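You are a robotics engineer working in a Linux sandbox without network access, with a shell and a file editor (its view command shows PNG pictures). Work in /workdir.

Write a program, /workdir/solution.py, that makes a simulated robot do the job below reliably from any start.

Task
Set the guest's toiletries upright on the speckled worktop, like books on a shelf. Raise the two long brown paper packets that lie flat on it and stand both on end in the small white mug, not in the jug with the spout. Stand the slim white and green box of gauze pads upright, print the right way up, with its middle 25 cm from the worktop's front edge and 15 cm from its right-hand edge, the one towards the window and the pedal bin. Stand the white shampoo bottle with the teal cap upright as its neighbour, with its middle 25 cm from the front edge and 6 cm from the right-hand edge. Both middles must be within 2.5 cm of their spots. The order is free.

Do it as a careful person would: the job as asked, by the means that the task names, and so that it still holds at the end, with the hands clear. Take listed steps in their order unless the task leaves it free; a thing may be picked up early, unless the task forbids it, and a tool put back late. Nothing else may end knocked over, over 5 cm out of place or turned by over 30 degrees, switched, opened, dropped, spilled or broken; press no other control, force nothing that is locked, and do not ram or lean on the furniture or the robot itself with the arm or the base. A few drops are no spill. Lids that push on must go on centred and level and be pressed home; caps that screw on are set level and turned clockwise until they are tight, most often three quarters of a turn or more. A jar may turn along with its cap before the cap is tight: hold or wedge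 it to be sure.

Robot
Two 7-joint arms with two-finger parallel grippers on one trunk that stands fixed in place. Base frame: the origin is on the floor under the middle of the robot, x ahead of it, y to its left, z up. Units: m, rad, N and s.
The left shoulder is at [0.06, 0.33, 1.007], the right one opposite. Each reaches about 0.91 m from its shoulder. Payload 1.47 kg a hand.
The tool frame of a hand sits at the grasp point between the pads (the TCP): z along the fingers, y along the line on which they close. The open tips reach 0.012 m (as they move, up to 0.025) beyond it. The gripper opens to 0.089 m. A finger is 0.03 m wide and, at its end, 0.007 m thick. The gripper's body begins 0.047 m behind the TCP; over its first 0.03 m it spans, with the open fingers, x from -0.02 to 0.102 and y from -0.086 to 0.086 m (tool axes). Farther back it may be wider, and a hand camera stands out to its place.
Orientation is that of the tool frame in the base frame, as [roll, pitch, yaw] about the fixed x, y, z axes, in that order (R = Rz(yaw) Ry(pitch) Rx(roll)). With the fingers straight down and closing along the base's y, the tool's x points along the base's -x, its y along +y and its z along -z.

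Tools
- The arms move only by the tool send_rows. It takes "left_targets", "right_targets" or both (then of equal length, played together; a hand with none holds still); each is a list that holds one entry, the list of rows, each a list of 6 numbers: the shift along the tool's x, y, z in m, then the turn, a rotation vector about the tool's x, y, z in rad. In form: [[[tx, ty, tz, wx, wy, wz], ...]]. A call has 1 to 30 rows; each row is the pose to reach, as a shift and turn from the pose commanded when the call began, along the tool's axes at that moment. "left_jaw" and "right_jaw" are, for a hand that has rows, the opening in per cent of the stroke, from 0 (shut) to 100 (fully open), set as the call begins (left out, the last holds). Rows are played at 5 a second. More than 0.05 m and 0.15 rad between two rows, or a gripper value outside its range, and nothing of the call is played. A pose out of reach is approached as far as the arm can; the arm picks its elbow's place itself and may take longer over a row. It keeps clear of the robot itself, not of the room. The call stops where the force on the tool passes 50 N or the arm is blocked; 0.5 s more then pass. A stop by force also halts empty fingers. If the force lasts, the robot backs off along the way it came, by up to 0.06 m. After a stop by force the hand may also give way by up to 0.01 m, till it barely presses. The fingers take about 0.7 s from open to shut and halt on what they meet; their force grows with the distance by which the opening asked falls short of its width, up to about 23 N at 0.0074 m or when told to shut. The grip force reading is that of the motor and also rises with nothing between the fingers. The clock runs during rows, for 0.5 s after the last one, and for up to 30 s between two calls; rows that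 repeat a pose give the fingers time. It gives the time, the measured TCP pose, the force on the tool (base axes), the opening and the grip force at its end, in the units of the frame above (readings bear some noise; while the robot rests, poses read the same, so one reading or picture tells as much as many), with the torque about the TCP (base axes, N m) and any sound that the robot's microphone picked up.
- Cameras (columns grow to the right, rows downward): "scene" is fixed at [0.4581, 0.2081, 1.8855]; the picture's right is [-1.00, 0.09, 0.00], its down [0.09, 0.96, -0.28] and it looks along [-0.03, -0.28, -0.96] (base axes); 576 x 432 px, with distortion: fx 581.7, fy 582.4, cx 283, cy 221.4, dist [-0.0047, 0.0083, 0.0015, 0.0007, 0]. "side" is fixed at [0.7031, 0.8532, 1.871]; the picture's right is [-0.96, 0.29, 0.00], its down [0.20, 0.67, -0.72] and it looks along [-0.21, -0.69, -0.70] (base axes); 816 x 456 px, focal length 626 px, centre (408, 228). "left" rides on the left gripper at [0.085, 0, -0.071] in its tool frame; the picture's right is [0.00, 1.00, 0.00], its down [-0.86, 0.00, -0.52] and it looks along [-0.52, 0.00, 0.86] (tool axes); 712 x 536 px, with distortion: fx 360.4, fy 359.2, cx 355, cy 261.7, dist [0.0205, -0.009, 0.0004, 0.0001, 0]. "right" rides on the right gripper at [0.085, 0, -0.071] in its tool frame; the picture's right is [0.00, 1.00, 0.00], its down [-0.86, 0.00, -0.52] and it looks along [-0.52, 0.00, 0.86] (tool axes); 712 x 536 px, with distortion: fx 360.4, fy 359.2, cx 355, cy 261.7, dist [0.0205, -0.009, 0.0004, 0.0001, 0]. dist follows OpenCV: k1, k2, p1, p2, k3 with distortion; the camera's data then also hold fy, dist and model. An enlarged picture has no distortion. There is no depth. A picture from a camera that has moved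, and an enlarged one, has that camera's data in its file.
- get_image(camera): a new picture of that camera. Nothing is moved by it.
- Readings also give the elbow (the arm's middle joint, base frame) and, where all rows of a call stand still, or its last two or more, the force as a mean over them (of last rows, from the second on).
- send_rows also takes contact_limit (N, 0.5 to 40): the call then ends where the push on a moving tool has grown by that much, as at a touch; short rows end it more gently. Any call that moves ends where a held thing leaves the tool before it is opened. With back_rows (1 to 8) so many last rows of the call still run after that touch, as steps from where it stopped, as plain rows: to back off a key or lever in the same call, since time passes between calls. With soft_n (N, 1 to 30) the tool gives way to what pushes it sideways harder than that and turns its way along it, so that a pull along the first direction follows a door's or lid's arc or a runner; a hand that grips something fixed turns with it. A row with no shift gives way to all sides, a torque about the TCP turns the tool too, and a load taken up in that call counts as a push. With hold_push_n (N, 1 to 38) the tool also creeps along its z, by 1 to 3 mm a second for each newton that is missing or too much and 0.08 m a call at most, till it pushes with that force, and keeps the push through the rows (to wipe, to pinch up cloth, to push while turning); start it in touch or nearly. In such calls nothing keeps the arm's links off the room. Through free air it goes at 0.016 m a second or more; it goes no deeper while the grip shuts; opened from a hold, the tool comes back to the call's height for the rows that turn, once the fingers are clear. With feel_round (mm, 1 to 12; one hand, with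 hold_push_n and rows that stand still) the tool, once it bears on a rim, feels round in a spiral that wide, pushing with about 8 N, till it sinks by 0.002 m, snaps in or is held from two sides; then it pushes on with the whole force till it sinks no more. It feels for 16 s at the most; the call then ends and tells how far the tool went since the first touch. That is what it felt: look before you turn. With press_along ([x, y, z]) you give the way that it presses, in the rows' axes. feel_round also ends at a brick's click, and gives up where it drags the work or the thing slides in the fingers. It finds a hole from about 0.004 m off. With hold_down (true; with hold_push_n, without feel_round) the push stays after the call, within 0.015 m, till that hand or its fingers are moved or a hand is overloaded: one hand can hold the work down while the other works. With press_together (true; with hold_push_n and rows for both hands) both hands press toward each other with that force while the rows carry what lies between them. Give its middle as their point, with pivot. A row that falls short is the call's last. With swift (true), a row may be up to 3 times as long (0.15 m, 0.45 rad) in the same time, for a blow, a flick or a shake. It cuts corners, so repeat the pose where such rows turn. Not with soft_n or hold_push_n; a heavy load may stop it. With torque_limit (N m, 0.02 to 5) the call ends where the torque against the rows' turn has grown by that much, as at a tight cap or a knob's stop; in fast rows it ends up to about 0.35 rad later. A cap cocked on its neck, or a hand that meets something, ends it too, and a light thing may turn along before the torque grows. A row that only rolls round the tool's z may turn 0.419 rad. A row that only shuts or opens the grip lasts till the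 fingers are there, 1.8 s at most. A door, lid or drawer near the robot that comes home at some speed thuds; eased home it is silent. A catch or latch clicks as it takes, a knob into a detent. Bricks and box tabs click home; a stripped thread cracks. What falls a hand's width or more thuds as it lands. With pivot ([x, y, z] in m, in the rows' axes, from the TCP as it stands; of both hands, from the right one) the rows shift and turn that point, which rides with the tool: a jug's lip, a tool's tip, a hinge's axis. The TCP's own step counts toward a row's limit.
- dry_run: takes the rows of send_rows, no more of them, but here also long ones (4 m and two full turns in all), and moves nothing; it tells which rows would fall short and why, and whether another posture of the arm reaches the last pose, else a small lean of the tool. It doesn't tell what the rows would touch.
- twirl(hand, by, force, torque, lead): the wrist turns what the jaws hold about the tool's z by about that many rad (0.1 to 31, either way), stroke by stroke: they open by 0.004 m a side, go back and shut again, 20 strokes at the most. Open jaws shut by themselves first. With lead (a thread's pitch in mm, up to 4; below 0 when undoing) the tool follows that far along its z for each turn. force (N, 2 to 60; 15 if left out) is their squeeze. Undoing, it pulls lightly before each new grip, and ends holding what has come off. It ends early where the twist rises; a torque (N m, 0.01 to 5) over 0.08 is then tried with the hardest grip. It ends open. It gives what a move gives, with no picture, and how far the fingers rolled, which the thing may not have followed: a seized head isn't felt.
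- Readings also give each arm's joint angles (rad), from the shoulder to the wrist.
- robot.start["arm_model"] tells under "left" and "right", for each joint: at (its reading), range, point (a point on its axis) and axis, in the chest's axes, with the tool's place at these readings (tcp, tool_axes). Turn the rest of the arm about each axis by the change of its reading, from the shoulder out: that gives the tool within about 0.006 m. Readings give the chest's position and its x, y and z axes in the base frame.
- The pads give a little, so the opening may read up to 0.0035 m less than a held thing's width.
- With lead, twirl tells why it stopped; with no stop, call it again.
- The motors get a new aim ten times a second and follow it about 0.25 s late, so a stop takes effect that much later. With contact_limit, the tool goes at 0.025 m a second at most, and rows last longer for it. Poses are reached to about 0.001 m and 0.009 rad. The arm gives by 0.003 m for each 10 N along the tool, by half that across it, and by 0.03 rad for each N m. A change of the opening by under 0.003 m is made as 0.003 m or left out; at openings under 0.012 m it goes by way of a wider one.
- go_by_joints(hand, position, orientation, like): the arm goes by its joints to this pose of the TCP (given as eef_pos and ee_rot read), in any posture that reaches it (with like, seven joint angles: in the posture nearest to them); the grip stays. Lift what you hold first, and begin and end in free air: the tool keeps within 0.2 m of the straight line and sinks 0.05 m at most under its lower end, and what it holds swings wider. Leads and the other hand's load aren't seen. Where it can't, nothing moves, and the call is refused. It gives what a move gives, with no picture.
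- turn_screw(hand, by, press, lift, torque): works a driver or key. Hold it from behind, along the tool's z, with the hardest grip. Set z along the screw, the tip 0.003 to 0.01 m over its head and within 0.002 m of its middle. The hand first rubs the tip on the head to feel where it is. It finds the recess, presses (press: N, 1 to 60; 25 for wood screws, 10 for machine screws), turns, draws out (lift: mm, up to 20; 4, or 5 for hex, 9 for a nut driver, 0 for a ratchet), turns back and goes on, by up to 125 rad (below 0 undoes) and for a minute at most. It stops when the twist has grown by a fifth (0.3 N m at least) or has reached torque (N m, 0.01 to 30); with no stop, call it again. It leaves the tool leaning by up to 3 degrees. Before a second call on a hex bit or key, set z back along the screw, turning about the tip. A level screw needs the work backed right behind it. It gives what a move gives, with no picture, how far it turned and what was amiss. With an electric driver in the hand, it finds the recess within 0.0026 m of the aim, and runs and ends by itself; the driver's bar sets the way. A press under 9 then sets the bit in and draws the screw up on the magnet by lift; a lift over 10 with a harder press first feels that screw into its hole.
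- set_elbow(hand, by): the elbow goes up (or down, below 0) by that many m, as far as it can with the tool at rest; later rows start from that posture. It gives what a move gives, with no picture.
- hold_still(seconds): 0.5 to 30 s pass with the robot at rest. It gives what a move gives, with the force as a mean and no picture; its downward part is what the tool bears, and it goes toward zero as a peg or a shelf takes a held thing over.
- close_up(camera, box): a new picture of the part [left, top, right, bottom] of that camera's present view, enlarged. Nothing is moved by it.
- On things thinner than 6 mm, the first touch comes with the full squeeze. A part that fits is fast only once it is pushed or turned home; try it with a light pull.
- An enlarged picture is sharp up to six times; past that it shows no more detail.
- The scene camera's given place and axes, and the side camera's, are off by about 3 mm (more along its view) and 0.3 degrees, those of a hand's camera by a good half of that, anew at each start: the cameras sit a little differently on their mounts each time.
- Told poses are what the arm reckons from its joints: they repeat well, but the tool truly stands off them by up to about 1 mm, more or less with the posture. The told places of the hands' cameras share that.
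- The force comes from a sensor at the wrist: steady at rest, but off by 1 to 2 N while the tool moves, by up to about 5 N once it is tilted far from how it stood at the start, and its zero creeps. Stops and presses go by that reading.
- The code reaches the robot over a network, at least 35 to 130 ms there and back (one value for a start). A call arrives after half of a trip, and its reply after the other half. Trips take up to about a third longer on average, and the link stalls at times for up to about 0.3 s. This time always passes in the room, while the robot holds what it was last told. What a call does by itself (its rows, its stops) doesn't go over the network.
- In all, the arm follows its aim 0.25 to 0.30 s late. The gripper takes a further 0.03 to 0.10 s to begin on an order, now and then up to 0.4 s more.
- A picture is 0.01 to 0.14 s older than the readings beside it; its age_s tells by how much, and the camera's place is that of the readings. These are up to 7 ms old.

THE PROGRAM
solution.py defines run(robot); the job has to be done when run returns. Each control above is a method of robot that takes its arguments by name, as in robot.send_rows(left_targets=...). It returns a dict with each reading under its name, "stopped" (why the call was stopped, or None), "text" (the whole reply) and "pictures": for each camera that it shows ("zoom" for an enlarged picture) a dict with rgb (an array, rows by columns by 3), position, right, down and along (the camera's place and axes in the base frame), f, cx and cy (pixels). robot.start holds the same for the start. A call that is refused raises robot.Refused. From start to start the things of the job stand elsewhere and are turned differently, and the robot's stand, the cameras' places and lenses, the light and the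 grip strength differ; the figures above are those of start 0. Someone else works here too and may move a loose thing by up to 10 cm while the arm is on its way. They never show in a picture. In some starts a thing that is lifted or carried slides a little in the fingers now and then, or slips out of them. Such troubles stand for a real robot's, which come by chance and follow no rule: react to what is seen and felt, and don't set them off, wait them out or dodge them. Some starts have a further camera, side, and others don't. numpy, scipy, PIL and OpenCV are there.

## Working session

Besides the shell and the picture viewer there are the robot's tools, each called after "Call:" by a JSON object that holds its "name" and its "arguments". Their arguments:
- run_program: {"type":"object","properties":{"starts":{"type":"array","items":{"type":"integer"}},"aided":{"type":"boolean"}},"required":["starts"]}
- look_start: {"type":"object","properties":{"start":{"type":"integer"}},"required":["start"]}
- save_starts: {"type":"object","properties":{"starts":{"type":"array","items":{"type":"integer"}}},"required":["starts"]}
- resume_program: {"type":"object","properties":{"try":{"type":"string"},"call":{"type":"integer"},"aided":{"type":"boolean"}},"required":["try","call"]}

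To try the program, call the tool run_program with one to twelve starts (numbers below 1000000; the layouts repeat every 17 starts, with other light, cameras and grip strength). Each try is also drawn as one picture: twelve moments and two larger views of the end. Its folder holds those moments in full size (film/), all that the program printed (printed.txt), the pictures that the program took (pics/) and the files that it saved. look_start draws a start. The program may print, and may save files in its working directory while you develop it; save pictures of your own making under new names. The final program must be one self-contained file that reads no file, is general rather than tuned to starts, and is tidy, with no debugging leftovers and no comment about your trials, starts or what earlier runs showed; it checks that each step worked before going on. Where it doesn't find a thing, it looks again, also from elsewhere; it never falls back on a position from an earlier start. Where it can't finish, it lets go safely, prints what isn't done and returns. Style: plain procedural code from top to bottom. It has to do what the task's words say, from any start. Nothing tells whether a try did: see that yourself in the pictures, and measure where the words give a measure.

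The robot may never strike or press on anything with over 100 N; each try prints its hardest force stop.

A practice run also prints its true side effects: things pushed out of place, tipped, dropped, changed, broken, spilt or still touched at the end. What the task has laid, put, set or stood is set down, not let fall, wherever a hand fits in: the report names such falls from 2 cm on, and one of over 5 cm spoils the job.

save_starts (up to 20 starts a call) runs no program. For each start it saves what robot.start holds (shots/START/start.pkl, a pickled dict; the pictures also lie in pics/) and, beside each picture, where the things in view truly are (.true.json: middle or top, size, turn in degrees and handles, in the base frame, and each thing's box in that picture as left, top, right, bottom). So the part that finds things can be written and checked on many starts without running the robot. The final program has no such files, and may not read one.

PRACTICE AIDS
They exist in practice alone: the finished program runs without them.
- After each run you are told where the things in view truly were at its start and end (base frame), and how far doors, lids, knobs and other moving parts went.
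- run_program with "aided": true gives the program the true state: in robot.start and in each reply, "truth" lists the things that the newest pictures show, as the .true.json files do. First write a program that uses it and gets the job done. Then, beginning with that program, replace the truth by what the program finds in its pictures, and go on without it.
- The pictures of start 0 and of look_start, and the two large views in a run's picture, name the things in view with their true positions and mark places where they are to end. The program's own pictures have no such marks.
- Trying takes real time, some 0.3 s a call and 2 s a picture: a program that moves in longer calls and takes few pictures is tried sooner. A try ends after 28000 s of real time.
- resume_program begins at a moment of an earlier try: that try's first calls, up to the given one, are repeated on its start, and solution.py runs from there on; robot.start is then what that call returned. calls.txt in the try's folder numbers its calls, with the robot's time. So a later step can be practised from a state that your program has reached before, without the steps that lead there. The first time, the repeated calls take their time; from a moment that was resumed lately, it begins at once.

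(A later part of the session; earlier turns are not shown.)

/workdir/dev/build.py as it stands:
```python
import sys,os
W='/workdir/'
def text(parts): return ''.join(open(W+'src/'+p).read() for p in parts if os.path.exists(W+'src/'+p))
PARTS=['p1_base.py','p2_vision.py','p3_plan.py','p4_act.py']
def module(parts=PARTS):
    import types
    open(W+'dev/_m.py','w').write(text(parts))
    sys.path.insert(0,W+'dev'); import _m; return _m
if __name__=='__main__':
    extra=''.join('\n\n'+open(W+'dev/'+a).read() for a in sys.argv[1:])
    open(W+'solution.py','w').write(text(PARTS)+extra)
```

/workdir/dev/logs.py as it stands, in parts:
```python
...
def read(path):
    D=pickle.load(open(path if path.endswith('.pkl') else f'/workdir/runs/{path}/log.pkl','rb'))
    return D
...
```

View /workdir/runs/029_start147/film.png

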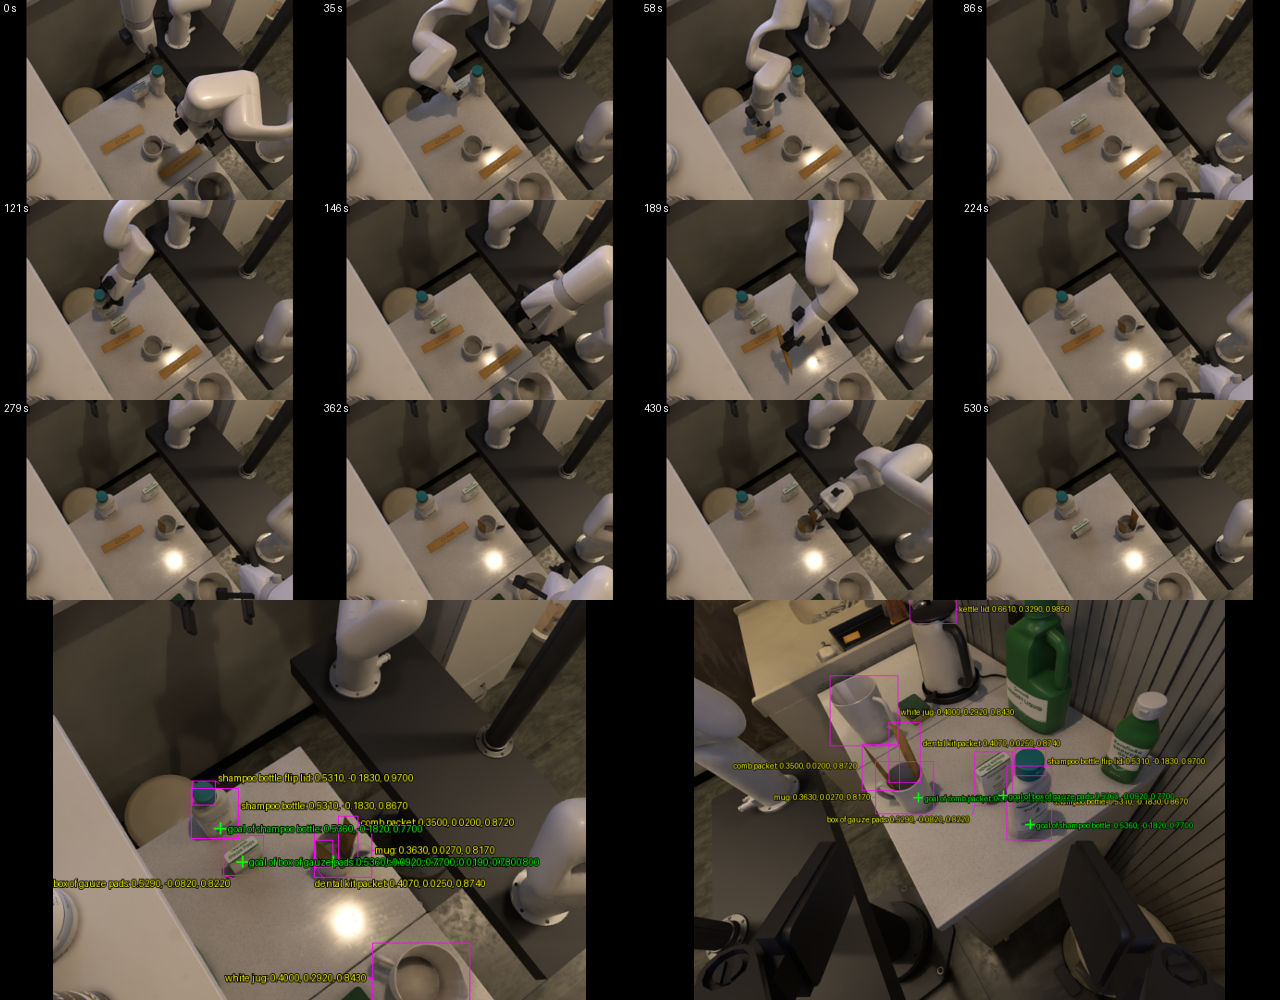

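```bash
cd /workdir/dev; export OMP_NUM_THREADS=1 OPENBLAS_NUM_THREADS=1; python build.py; cd /workdir; wc -l solution.py; awk 'length>120' solution.py | wc -l; tail -60 solution.py; python -c "import ast;ast.parse(open('solution.py').read())"; grep -n "open(\|pickle\|truth" solution.py
```

```text
1352 solution.py
0
    for attempt in range(12):
        if not holds(S, hand, name, grasp["width"]):
            return False
        gone = look_at_held(S, grasp)
        spare = plan["spare"] or attempt > 7 or (name in PACKETS and "mug" in gone)
        found = (not spare and find_place(S, grasp, False)) or find_place(S, grasp, True)
        if not found:
            break
        place, path = found
        distance, angle = apart(tool_of(S, hand), path[-1])
        if send(S, hand, path) or distance > 0.02 or angle > 0.15:
            continue
        touched = set_down(S, hand, place @ grasp["on"])
        if not holds(S, hand, name, grasp["width"]):
            return False
        gone = look_at_held(S, grasp)
        lost_mug = into_mug(name, place) and "mug" in gone
        if touched and not lost_mug and stands_well(S, name, place, 0.008 + 0.002 * attempt):
            if into_mug(name, place):
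                send(S, hand, [shifted(tool_of(S, hand), 0.001 * Z)])  # so that it is not let go under load
            return True
        send(S, hand, line(tool_of(S, hand), path[-1], 0.01))
    thing = tool_of(S, hand) @ np.linalg.inv(grasp["on"])
    return set_down(S, hand, at_height(thing, S["top"][2, 3] + half_height(name, thing)) @ grasp["on"])


def carry_out(S, plan):
    name, hand, grasp = plan["name"], plan["hand"], plan["grasp"]
    S["tries"][name] += 1
    S["grips"].append((hand, grasp["thing"] @ grasp["on"]))
    if not go(S, hand, plan["route"]):
        return
    taken = take(S, plan)
    if taken:
        S["fell"][name] = not put(S, plan)
        S["aside"] += [name] * plan["spare"]
    S["held"] = None
    set_jaws(S, hand, open_width(name, grasp))
    withdraw(S, hand, taken or grasp["stands"])


def run(robot):
    S = {"robot": robot, "now": robot.start, "arm": {hand: make_arm(robot.start, hand) for hand in HANDS},
         "top": pose((0.31, -WORKTOP_WIDTH / 2, WORKTOP_HEIGHT)), "top found": False, "things": {}, "held": None,
         "white": dict.fromkeys(HANDS, (0, 0)), "tries": dict.fromkeys(TO_DO, 0),
         "fell": dict.fromkeys(TO_DO, False), "aside": [], "grips": []}
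    hand, stuck = HANDS[0], 0
    for moves_left in range(16, -1, -1):
        survey(S, hand, stuck > 0)
        left = [name for name in TO_DO if not is_done(S, name)]
        plan = moves_left and next_move(S)
        stuck = 0 if plan else stuck + 1
        if plan:
            hand = plan["hand"]
            carry_out(S, plan)
        elif not left or stuck > 2:
            break
        else:
            S["grips"].clear()
    print("Not done: " + ", ".join(left) if left else "Both packets stand in the mug, box and bottle on their spots.")
```

Call:
{"name": "run_program", "arguments": {"starts": [200,201,202,203,204,205,206,207,208]}}

```text
start 200: the program ran to its end; ended at 333 s after 196 calls; force stops 0; side effects: none; picture: runs/030_start200/film.png
truly, at the start (base frame, m): dental kit packet middle [0.442, 0.137, 0.776], turned -93.0 degrees; mug middle [0.639, 0.04, 0.817], turned 139.0 degrees; comb packet middle [0.46, 0.06, 0.774], turned -90.0 degrees; shampoo bottle middle [0.473, -0.18, 0.867], turned -90.0 degrees; wash cupboard worktop top [0.609, -0.012, 0.77], turned -90.0 degrees; box of gauze pads middle [0.44, -0.093, 0.822], turned 0.0 degrees; shampoo bottle flip lid middle [0.473, -0.18, 0.97], turned to -0.0 degrees (shut 0.0, open 150.0); white jug middle [0.45, 0.292, 0.843], turned -60.0 degrees; kettle lid middle [0.711, 0.329, 0.985], turned to -0.0 degrees (shut 0.0, open 82.0)
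truly, at the end (base frame, m): dental kit packet middle [0.625, 0.023, 0.874], turned 103.0 degrees; mug middle [0.639, 0.04, 0.817], turned 139.0 degrees; comb packet middle [0.681, 0.019, 0.872], turned 73.0 degrees; shampoo bottle middle [0.581, -0.179, 0.867], turned -176.0 degrees; wash cupboard worktop top [0.609, -0.012, 0.77], turned -90.0 degrees; box of gauze pads middle [0.582, -0.091, 0.822], turned -1.0 degrees; shampoo bottle flip lid middle [0.581, -0.178, 0.97], turned to -0.0 degrees (shut 0.0, open 150.0); white jug middle [0.45, 0.292, 0.843], turned -60.0 degrees; kettle lid middle [0.711, 0.329, 0.985], turned to -0.0 degrees (shut 0.0, open 82.0)
truly, parts that move: shampoo bottle flip lid turns from 0 (shut) to 150 (open) degrees: -0 at the start, -0 to -0 on the way, -0 at the end; kettle lid turns from 0 (shut) to 82 (open) degrees: -0 at the start, -0 to -0 on the way, -0 at the end; kettle switch turns from 0 (shut) to 14 (open) degrees: 0 at the start, 0 to 0 on the way, 0 at the end; shower gel bottle flip lid turns from 0 (shut) to 150 (open) degrees: -0 at the start, -0 to -0 on the way, -0 at the end; wash cupboard drawer slides from 0 (shut) to 415 (open) mm: 0 at the start, 0 to 0 on the way, 0 at the end; top drawer unit drawer slides from 0 (shut) to 415 (open) mm: 0 at the start, 0 to 0 on the way, 0 at the end; spray bottle trigger turns from 0 (shut) to 20 (open) degrees: -0 at the start, -0 to -0 on the way, -0 at the end; second drawer unit drawer slides from 0 (shut) to 415 (open) mm: 0 at the start, 0 to 0 on the way, 0 at the end
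Both packets stand in the mug, box and bottle on their spots.

start 201: the program ran to its end; ended at 295 s after 171 calls; force stops 0; side effects: none; picture: runs/030_start201/film.png
truly, at the start (base frame, m): dental kit packet middle [0.417, 0.084, 0.776], turned -67.0 degrees; mug middle [0.681, 0.1, 0.817], turned -113.0 degrees; comb packet middle [0.581, -0.04, 0.774], turned 108.0 degrees; shampoo bottle middle [0.528, -0.153, 0.867], turned -90.0 degrees; wash cupboard worktop top [0.609, -0.012, 0.77], turned -90.0 degrees; box of gauze pads middle [0.41, -0.092, 0.822], turned 0.0 degrees; shampoo bottle flip lid middle [0.528, -0.153, 0.97], turned to -0.0 degrees (shut 0.0, open 150.0); white jug middle [0.45, 0.292, 0.843], turned -60.0 degrees; shower gel bottle flip lid middle [0.8, -0.2, 0.95], turned to -0.0 degrees (shut 0.0, open 150.0); kettle lid middle [0.711, 0.329, 0.985], turned to -0.0 degrees (shut 0.0, open 82.0); kettle switch middle [0.613, 0.277, 0.808], turned to 0.0 degrees (shut 0.0, open 14.0); sponge middle [0.565, 0.3, 0.786]
truly, at the end (base frame, m): dental kit packet middle [0.717, 0.115, 0.874], turned 90.0 degrees; mug middle [0.681, 0.1, 0.817], turned -113.0 degrees; comb packet middle [0.66, 0.109, 0.872], turned -74.0 degrees; shampoo bottle middle [0.584, -0.18, 0.867], turned -179.0 degrees; wash cupboard worktop top [0.609, -0.012, 0.77], turned -90.0 degrees; box of gauze pads middle [0.579, -0.079, 0.822], turned 0.0 degrees; shampoo bottle flip lid middle [0.584, -0.179, 0.97], turned to -0.0 degrees (shut 0.0, open 150.0); white jug middle [0.45, 0.292, 0.843], turned -60.0 degrees; kettle lid middle [0.711, 0.329, 0.985], turned to -0.0 degrees (shut 0.0, open 82.0)
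truly, parts that move: shampoo bottle flip lid turns from 0 (shut) to 150 (open) degrees: -0 at the start, -0 to -0 on the way, -0 at the end; shower gel bottle flip lid turns from 0 (shut) to 150 (open) degrees: -0 at the start, -0 to -0 on the way, -0 at the end; kettle lid turns from 0 (shut) to 82 (open) degrees: -0 at the start, -0 to -0 on the way, -0 at the end; kettle switch turns from 0 (shut) to 14 (open) degrees: 0 at the start, 0 to 0 on the way, 0 at the end; wash cupboard drawer slides from 0 (shut) to 415 (open) mm: 0 at the start, 0 to 0 on the way, 0 at the end; top drawer unit drawer slides from 0 (shut) to 415 (open) mm: 0 at the start, 0 to 0 on the way, 0 at the end
Both packets stand in the mug, box and bottle on their spots.

start 202: the program ran to its end; ended at 284 s after 169 calls; force stops 0; side effects: none; picture: runs/030_start202/film.png
truly, at the start (base frame, m): dental kit packet middle [0.46, 0.11, 0.776], turned -90.0 degrees; mug middle [0.684, 0.014, 0.817], turned -94.0 degrees; comb packet middle [0.434, -0.03, 0.774], turned -98.0 degrees; shampoo bottle middle [0.353, -0.21, 0.867], turned -90.0 degrees; wash cupboard worktop top [0.609, -0.062, 0.77], turned -90.0 degrees; box of gauze pads middle [0.453, -0.136, 0.822], turned 0.0 degrees; shampoo bottle flip lid middle [0.353, -0.21, 0.97], turned to -0.0 degrees (shut 0.0, open 150.0); white jug middle [0.45, 0.242, 0.843], turned -60.0 degrees; kettle lid middle [0.711, 0.28, 0.985], turned to -0.0 degrees (shut 0.0, open 82.0); kettle switch middle [0.613, 0.228, 0.808], turned to 0.0 degrees (shut 0.0, open 14.0); sponge middle [0.565, 0.25, 0.786]; lid middle [0.8, 0.0, 1.036], turned -90.0 degrees
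truly, at the end (base frame, m): dental kit packet middle [0.657, 0.027, 0.874], turned 102.0 degrees; mug middle [0.684, 0.014, 0.817], turned -94.0 degrees; comb packet middle [0.711, 0.033, 0.859], turned 89.0 degrees; shampoo bottle middle [0.585, -0.23, 0.867], turned 0.0 degrees; wash cupboard worktop top [0.609, -0.062, 0.77], turned -90.0 degrees; box of gauze pads middle [0.586, -0.141, 0.822], turned -1.0 degrees; shampoo bottle flip lid middle [0.585, -0.23, 0.97], turned to -0.0 degrees (shut 0.0, open 150.0); white jug middle [0.45, 0.242, 0.843], turned -60.0 degrees; kettle lid middle [0.711, 0.28, 0.985], turned to -0.0 degrees (shut 0.0, open 82.0)
truly, parts that move: shampoo bottle flip lid turns from 0 (shut) to 150 (open) degrees: -0 at the start, -0 to -0 on the way, -0 at the end; kettle lid turns from 0 (shut) to 82 (open) degrees: -0 at the start, -0 to -0 on the way, -0 at the end; kettle switch turns from 0 (shut) to 14 (open) degrees: 0 at the start, 0 to 0 on the way, 0 at the end; shower gel bottle flip lid turns from 0 (shut) to 150 (open) degrees: -0 at the start, -0 to -0 on the way, -0 at the end; wash cupboard drawer slides from 0 (shut) to 415 (open) mm: 0 at the start, 0 to 0 on the way, 0 at the end; top drawer unit drawer slides from 0 (shut) to 415 (open) mm: 0 at the start, 0 to 0 on the way, 0 at the end
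Both packets stand in the mug, box and bottle on their spots.

start 203: the program ran to its end; ended at 286 s after 171 calls; force stops 0; side effects: none; picture: runs/030_start203/film.png
truly, at the start (base frame, m): dental kit packet middle [0.46, 0.16, 0.776], turned -90.0 degrees; mug middle [0.634, 0.067, 0.817], turned 172.0 degrees; comb packet middle [0.459, 0.014, 0.774], turned -93.0 degrees; shampoo bottle middle [0.482, -0.179, 0.867], turned -90.0 degrees; wash cupboard worktop top [0.609, -0.012, 0.77], turned -90.0 degrees; box of gauze pads middle [0.42, -0.08, 0.822], turned 0.0 degrees; shampoo bottle flip lid middle [0.482, -0.179, 0.97], turned to -0.0 degrees (shut 0.0, open 150.0); white jug middle [0.45, 0.292, 0.843], turned -60.0 degrees; kettle lid middle [0.711, 0.33, 0.985], turned to -0.0 degrees (shut 0.0, open 82.0); kettle switch middle [0.613, 0.278, 0.808], turned to 0.0 degrees (shut 0.0, open 14.0); lid middle [0.8, 0.05, 1.036], turned -90.0 degrees; sponge middle [0.565, 0.3, 0.786]
truly, at the end (base frame, m): dental kit packet middle [0.631, 0.051, 0.861], turned 122.0 degrees; mug middle [0.634, 0.067, 0.817], turned 172.0 degrees; comb packet middle [0.676, 0.082, 0.872], turned 125.0 degrees; shampoo bottle middle [0.583, -0.18, 0.867], turned -180.0 degrees; wash cupboard worktop top [0.609, -0.012, 0.77], turned -90.0 degrees; box of gauze pads middle [0.584, -0.089, 0.822], turned 0.0 degrees; shampoo bottle flip lid middle [0.583, -0.18, 0.97], turned to -0.0 degrees (shut 0.0, open 150.0); white jug middle [0.45, 0.292, 0.843], turned -60.0 degrees; kettle lid middle [0.711, 0.33, 0.985], turned to -0.0 degrees (shut 0.0, open 82.0)
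truly, parts that move: shampoo bottle flip lid turns from 0 (shut) to 150 (open) degrees: -0 at the start, -0 to -0 on the way, -0 at the end; kettle lid turns from 0 (shut) to 82 (open) degrees: -0 at the start, -0 to -0 on the way, -0 at the end; kettle switch turns from 0 (shut) to 14 (open) degrees: 0 at the start, 0 to 0 on the way, 0 at the end; shower gel bottle flip lid turns from 0 (shut) to 150 (open) degrees: -0 at the start, -0 to -0 on the way, -0 at the end; wash cupboard drawer slides from 0 (shut) to 415 (open) mm: 0 at the start, 0 to 0 on the way, 0 at the end; top drawer unit drawer slides from 0 (shut) to 415 (open) mm: 0 at the start, 0 to 0 on the way, 0 at the end; spray bottle trigger turns from 0 (shut) to 20 (open) degrees: -0 at the start, -0 to -0 on the way, -0 at the end
Both packets stand in the mug, box and bottle on their spots.

start 204: the program ran to its end; ended at 549 s after 322 calls; force stops 0; side effects: none; picture: runs/030_start204/film.png
truly, at the start (base frame, m): dental kit packet middle [0.489, 0.103, 0.776], turned 92.0 degrees; mug middle [0.664, 0.041, 0.817], turned 100.0 degrees; comb packet middle [0.428, -0.065, 0.774], turned -106.0 degrees; shampoo bottle middle [0.356, -0.22, 0.867], turned -90.0 degrees; wash cupboard worktop top [0.609, -0.062, 0.77], turned -90.0 degrees; box of gauze pads middle [0.46, -0.155, 0.822], turned 0.0 degrees; shampoo bottle flip lid middle [0.356, -0.22, 0.97], turned to -0.0 degrees (shut 0.0, open 150.0); white jug middle [0.45, 0.242, 0.843], turned -60.0 degrees; kettle switch middle [0.613, 0.227, 0.808], turned to 0.0 degrees (shut 0.0, open 14.0); sponge middle [0.565, 0.25, 0.786]; kettle lid middle [0.711, 0.279, 0.985], turned to -0.0 degrees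 (shut 0.0, open 82.0); lid middle [0.8, 0.0, 1.036], turned -90.0 degrees; shower gel bottle flip lid middle [0.8, -0.25, 0.95], turned to -0.0 degrees (shut 0.0, open 150.0); kettle middle [0.71, 0.251, 0.884], turned -90.0 degrees
truly, at the end (base frame, m): dental kit packet middle [0.543, 0.139, 0.776], turned 91.0 degrees; mug middle [0.665, 0.041, 0.817], turned 102.0 degrees; comb packet middle [0.694, 0.023, 0.871], turned 76.0 degrees; shampoo bottle middle [0.58, -0.227, 0.867], turned 1.0 degrees; wash cupboard worktop top [0.609, -0.062, 0.77], turned -90.0 degrees; box of gauze pads middle [0.574, -0.13, 0.822], turned 0.0 degrees; shampoo bottle flip lid middle [0.58, -0.228, 0.97], turned to -0.0 degrees (shut 0.0, open 150.0); white jug middle [0.45, 0.242, 0.843], turned -60.0 degrees; kettle lid middle [0.711, 0.279, 0.985], turned to -0.0 degrees (shut 0.0, open 82.0)
truly, parts that move: shampoo bottle flip lid turns from 0 (shut) to 150 (open) degrees: -0 at the start, -0 to -0 on the way, -0 at the end; kettle switch turns from 0 (shut) to 14 (open) degrees: 0 at the start, 0 to 0 on the way, 0 at the end; kettle lid turns from 0 (shut) to 82 (open) degrees: -0 at the start, -0 to -0 on the way, -0 at the end; shower gel bottle flip lid turns from 0 (shut) to 150 (open) degrees: -0 at the start, -0 to -0 on the way, -0 at the end; wash cupboard drawer slides from 0 (shut) to 415 (open) mm: 0 at the start, 0 to 0 on the way, 0 at the end; top drawer unit drawer slides from 0 (shut) to 415 (open) mm: 0 at the start, 0 to 0 on the way, 0 at the end
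Not done: packet 1

start 205: the program ran to its end; ended at 290 s after 169 calls; force stops 0; side effects: none; picture: runs/030_start205/film.png
truly, at the start (base frame, m): dental kit packet middle [0.41, 0.16, 0.776], turned -90.0 degrees; mug middle [0.601, 0.028, 0.817], turned 177.0 degrees; comb packet middle [0.561, -0.089, 0.774], turned -81.0 degrees; shampoo bottle middle [0.433, -0.184, 0.867], turned -90.0 degrees; wash cupboard worktop top [0.559, -0.012, 0.77], turned -90.0 degrees; box of gauze pads middle [0.404, 0.002, 0.822], turned 0.0 degrees; shampoo bottle flip lid middle [0.433, -0.184, 0.97], turned to -0.0 degrees (shut 0.0, open 150.0); white jug middle [0.4, 0.292, 0.843], turned -60.0 degrees; kettle lid middle [0.661, 0.329, 0.985], turned to -0.0 degrees (shut 0.0, open 82.0); lid middle [0.75, 0.05, 1.036], turned -90.0 degrees; kettle switch middle [0.563, 0.277, 0.808], turned to 0.0 degrees (shut 0.0, open 14.0); sponge middle [0.515, 0.3, 0.786]
truly, at the end (base frame, m): dental kit packet middle [0.647, 0.035, 0.874], turned 106.0 degrees; mug middle [0.601, 0.028, 0.817], turned 176.0 degrees; comb packet middle [0.592, 0.032, 0.872], turned 85.0 degrees; shampoo bottle middle [0.532, -0.18, 0.867], turned -178.0 degrees; wash cupboard worktop top [0.559, -0.012, 0.77], turned -90.0 degrees; box of gauze pads middle [0.526, -0.081, 0.822], turned 2.0 degrees; shampoo bottle flip lid middle [0.532, -0.18, 0.97], turned to -0.0 degrees (shut 0.0, open 150.0); white jug middle [0.4, 0.292, 0.843], turned -60.0 degrees; kettle lid middle [0.661, 0.329, 0.985], turned to -0.0 degrees (shut 0.0, open 82.0)
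truly, parts that move: shampoo bottle flip lid turns from 0 (shut) to 150 (open) degrees: -0 at the start, -0 to -0 on the way, -0 at the end; kettle lid turns from 0 (shut) to 82 (open) degrees: -0 at the start, -0 to -0 on the way, -0 at the end; kettle switch turns from 0 (shut) to 14 (open) degrees: 0 at the start, 0 to 0 on the way, 0 at the end; spray bottle trigger turns from 0 (shut) to 20 (open) degrees: -0 at the start, -0 to -0 on the way, -0 at the end; shower gel bottle flip lid turns from 0 (shut) to 150 (open) degrees: -0 at the start, -0 to -0 on the way, -0 at the end; wash cupboard drawer slides from 0 (shut) to 415 (open) mm: 0 at the start, 0 to 0 on the way, 0 at the end; top drawer unit drawer slides from 0 (shut) to 415 (open) mm: 0 at the start, 0 to 0 on the way, 0 at the end
Both packets stand in the mug, box and bottle on their spots.

start 206: the program ran to its end; ended at 346 s after 219 calls; force stops 0; side effects: none; picture: runs/030_start206/film.png
truly, at the start (base frame, m): dental kit packet middle [0.375, 0.14, 0.776], turned 83.0 degrees; mug middle [0.56, 0.11, 0.817], turned -155.0 degrees; comb packet middle [0.374, 0.001, 0.774], turned 88.0 degrees; shampoo bottle middle [0.434, -0.175, 0.867], turned -90.0 degrees; wash cupboard worktop top [0.559, -0.012, 0.77], turned -90.0 degrees; box of gauze pads middle [0.407, -0.052, 0.822], turned 0.0 degrees; shampoo bottle flip lid middle [0.434, -0.175, 0.97], turned to -0.0 degrees (shut 0.0, open 150.0); white jug middle [0.4, 0.292, 0.843], turned -60.0 degrees; kettle lid middle [0.661, 0.329, 0.985], turned to -0.0 degrees (shut 0.0, open 82.0); lid middle [0.75, 0.05, 1.036], turned -90.0 degrees; kettle switch middle [0.563, 0.277, 0.808], turned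 to 0.0 degrees (shut 0.0, open 14.0); sponge middle [0.515, 0.3, 0.786]; kettle middle [0.66, 0.301, 0.884], turned -90.0 degrees
truly, at the end (base frame, m): dental kit packet middle [0.606, 0.122, 0.874], turned -77.0 degrees; mug middle [0.56, 0.109, 0.817], turned -154.0 degrees; comb packet middle [0.548, 0.107, 0.872], turned -73.0 degrees; shampoo bottle middle [0.537, -0.185, 0.867], turned -176.0 degrees; wash cupboard worktop top [0.559, -0.012, 0.77], turned -90.0 degrees; box of gauze pads middle [0.535, -0.089, 0.822], turned 0.0 degrees; shampoo bottle flip lid middle [0.537, -0.184, 0.97], turned to -0.0 degrees (shut 0.0, open 150.0); white jug middle [0.4, 0.292, 0.843], turned -60.0 degrees; kettle lid middle [0.661, 0.329, 0.985], turned to -0.0 degrees (shut 0.0, open 82.0)
truly, parts that move: shampoo bottle flip lid turns from 0 (shut) to 150 (open) degrees: -0 at the start, -0 to -0 on the way, -0 at the end; kettle lid turns from 0 (shut) to 82 (open) degrees: -0 at the start, -0 to -0 on the way, -0 at the end; kettle switch turns from 0 (shut) to 14 (open) degrees: 0 at the start, 0 to 0 on the way, 0 at the end; spray bottle trigger turns from 0 (shut) to 20 (open) degrees: -0 at the start, -0 to -0 on the way, -0 at the end; shower gel bottle flip lid turns from 0 (shut) to 150 (open) degrees: -0 at the start, -0 to -0 on the way, -0 at the end; wash cupboard drawer slides from 0 (shut) to 415 (open) mm: 0 at the start, 0 to 0 on the way, 0 at the end; body lotion pump bottle pump slides from 0 (shut) to 13 (open) mm: -0 at the start, -0 to -0 on the way, -0 at the end; top drawer unit drawer slides from 0 (shut) to 415 (open) mm: 0 at the start, 0 to 0 on the way, 0 at the end
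Both packets stand in the mug, box and bottle on their spots.

start 207: the program ran to its end; ended at 287 s after 172 calls; force stops 0; side effects: none; picture: runs/030_start207/film.png
truly, at the start (base frame, m): dental kit packet middle [0.46, 0.21, 0.776], turned -90.0 degrees; mug middle [0.686, 0.076, 0.817], turned -84.0 degrees; comb packet middle [0.524, 0.051, 0.774], turned -177.0 degrees; shampoo bottle middle [0.373, -0.109, 0.867], turned -90.0 degrees; wash cupboard worktop top [0.609, 0.038, 0.77], turned -90.0 degrees; box of gauze pads middle [0.451, 0.112, 0.822], turned 0.0 degrees; shampoo bottle flip lid middle [0.373, -0.109, 0.97], turned to -0.0 degrees (shut 0.0, open 150.0); white jug middle [0.45, 0.342, 0.843], turned -60.0 degrees
truly, at the end (base frame, m): dental kit packet middle [0.656, 0.084, 0.872], turned 108.0 degrees; mug middle [0.686, 0.076, 0.817], turned -84.0 degrees; comb packet middle [0.712, 0.103, 0.872], turned -72.0 degrees; shampoo bottle middle [0.582, -0.132, 0.867], turned -178.0 degrees; wash cupboard worktop top [0.609, 0.038, 0.77], turned -90.0 degrees; box of gauze pads middle [0.577, -0.028, 0.823], turned -1.0 degrees; shampoo bottle flip lid middle [0.582, -0.132, 0.97], turned to -0.0 degrees (shut 0.0, open 150.0); white jug middle [0.45, 0.342, 0.843], turned -60.0 degrees; kettle lid middle [0.711, 0.379, 0.985], turned to -0.0 degrees (shut 0.0, open 82.0)
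truly, parts that move: shampoo bottle flip lid turns from 0 (shut) to 150 (open) degrees: -0 at the start, -0 to -0 on the way, -0 at the end; kettle lid turns from 0 (shut) to 82 (open) degrees: -0 at the start, -0 to -0 on the way, -0 at the end; kettle switch turns from 0 (shut) to 14 (open) degrees: 0 at the start, 0 to 0 on the way, 0 at the end; shower gel bottle flip lid turns from 0 (shut) to 150 (open) degrees: -0 at the start, -0 to -0 on the way, -0 at the end; wash cupboard drawer slides from 0 (shut) to 415 (open) mm: 0 at the start, 0 to 0 on the way, 0 at the end; top drawer unit drawer slides from 0 (shut) to 415 (open) mm: 0 at the start, 0 to 0 on the way, 0 at the end
Both packets stand in the mug, box and bottle on their spots.

start 208: the program ran to its end; ended at 286 s after 168 calls; force stops 0; side effects: none; picture: runs/030_start208/film.png
truly, at the start (base frame, m): dental kit packet middle [0.46, 0.16, 0.776], turned -90.0 degrees; mug middle [0.674, 0.027, 0.817], turned -170.0 degrees; comb packet middle [0.515, -0.148, 0.774], turned 147.0 degrees; shampoo bottle middle [0.387, -0.184, 0.867], turned -90.0 degrees; wash cupboard worktop top [0.609, -0.012, 0.77], turned -90.0 degrees; box of gauze pads middle [0.438, -0.031, 0.822], turned 0.0 degrees; shampoo bottle flip lid middle [0.387, -0.184, 0.97], turned to -0.0 degrees (shut 0.0, open 150.0); white jug middle [0.45, 0.292, 0.843], turned -60.0 degrees; shower gel bottle flip lid middle [0.8, -0.2, 0.95], turned to -0.0 degrees (shut 0.0, open 150.0); lid middle [0.8, 0.05, 1.036], turned -90.0 degrees; kettle lid middle [0.711, 0.329, 0.985], turned to -0.0 degrees (shut 0.0, open 82.0)
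truly, at the end (base frame, m): dental kit packet middle [0.668, 0.022, 0.861], turned 113.0 degrees; mug middle [0.674, 0.027, 0.817], turned -171.0 degrees; comb packet middle [0.72, 0.039, 0.872], turned -70.0 degrees; shampoo bottle middle [0.583, -0.177, 0.867], turned -176.0 degrees; wash cupboard worktop top [0.609, -0.012, 0.77], turned -90.0 degrees; box of gauze pads middle [0.577, -0.078, 0.822], turned 0.0 degrees; shampoo bottle flip lid middle [0.583, -0.177, 0.97], turned to -0.0 degrees (shut 0.0, open 150.0); white jug middle [0.45, 0.292, 0.843], turned -60.0 degrees; kettle lid middle [0.711, 0.329, 0.985], turned to -0.0 degrees (shut 0.0, open 82.0)
truly, parts that move: shampoo bottle flip lid turns from 0 (shut) to 150 (open) degrees: -0 at the start, -0 to -0 on the way, -0 at the end; shower gel bottle flip lid turns from 0 (shut) to 150 (open) degrees: -0 at the start, -0 to -0 on the way, -0 at the end; kettle lid turns from 0 (shut) to 82 (open) degrees: -0 at the start, -0 to -0 on the way, -0 at the end; kettle switch turns from 0 (shut) to 14 (open) degrees: 0 at the start, 0 to 0 on the way, 0 at the end; wash cupboard drawer slides from 0 (shut) to 415 (open) mm: 0 at the start, 0 to 0 on the way, 0 at the end; top drawer unit drawer slides from 0 (shut) to 415 (open) mm: 0 at the start, 0 to 0 on the way, 0 at the end
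Both packets stand in the mug, box and bottle on their spots.
```

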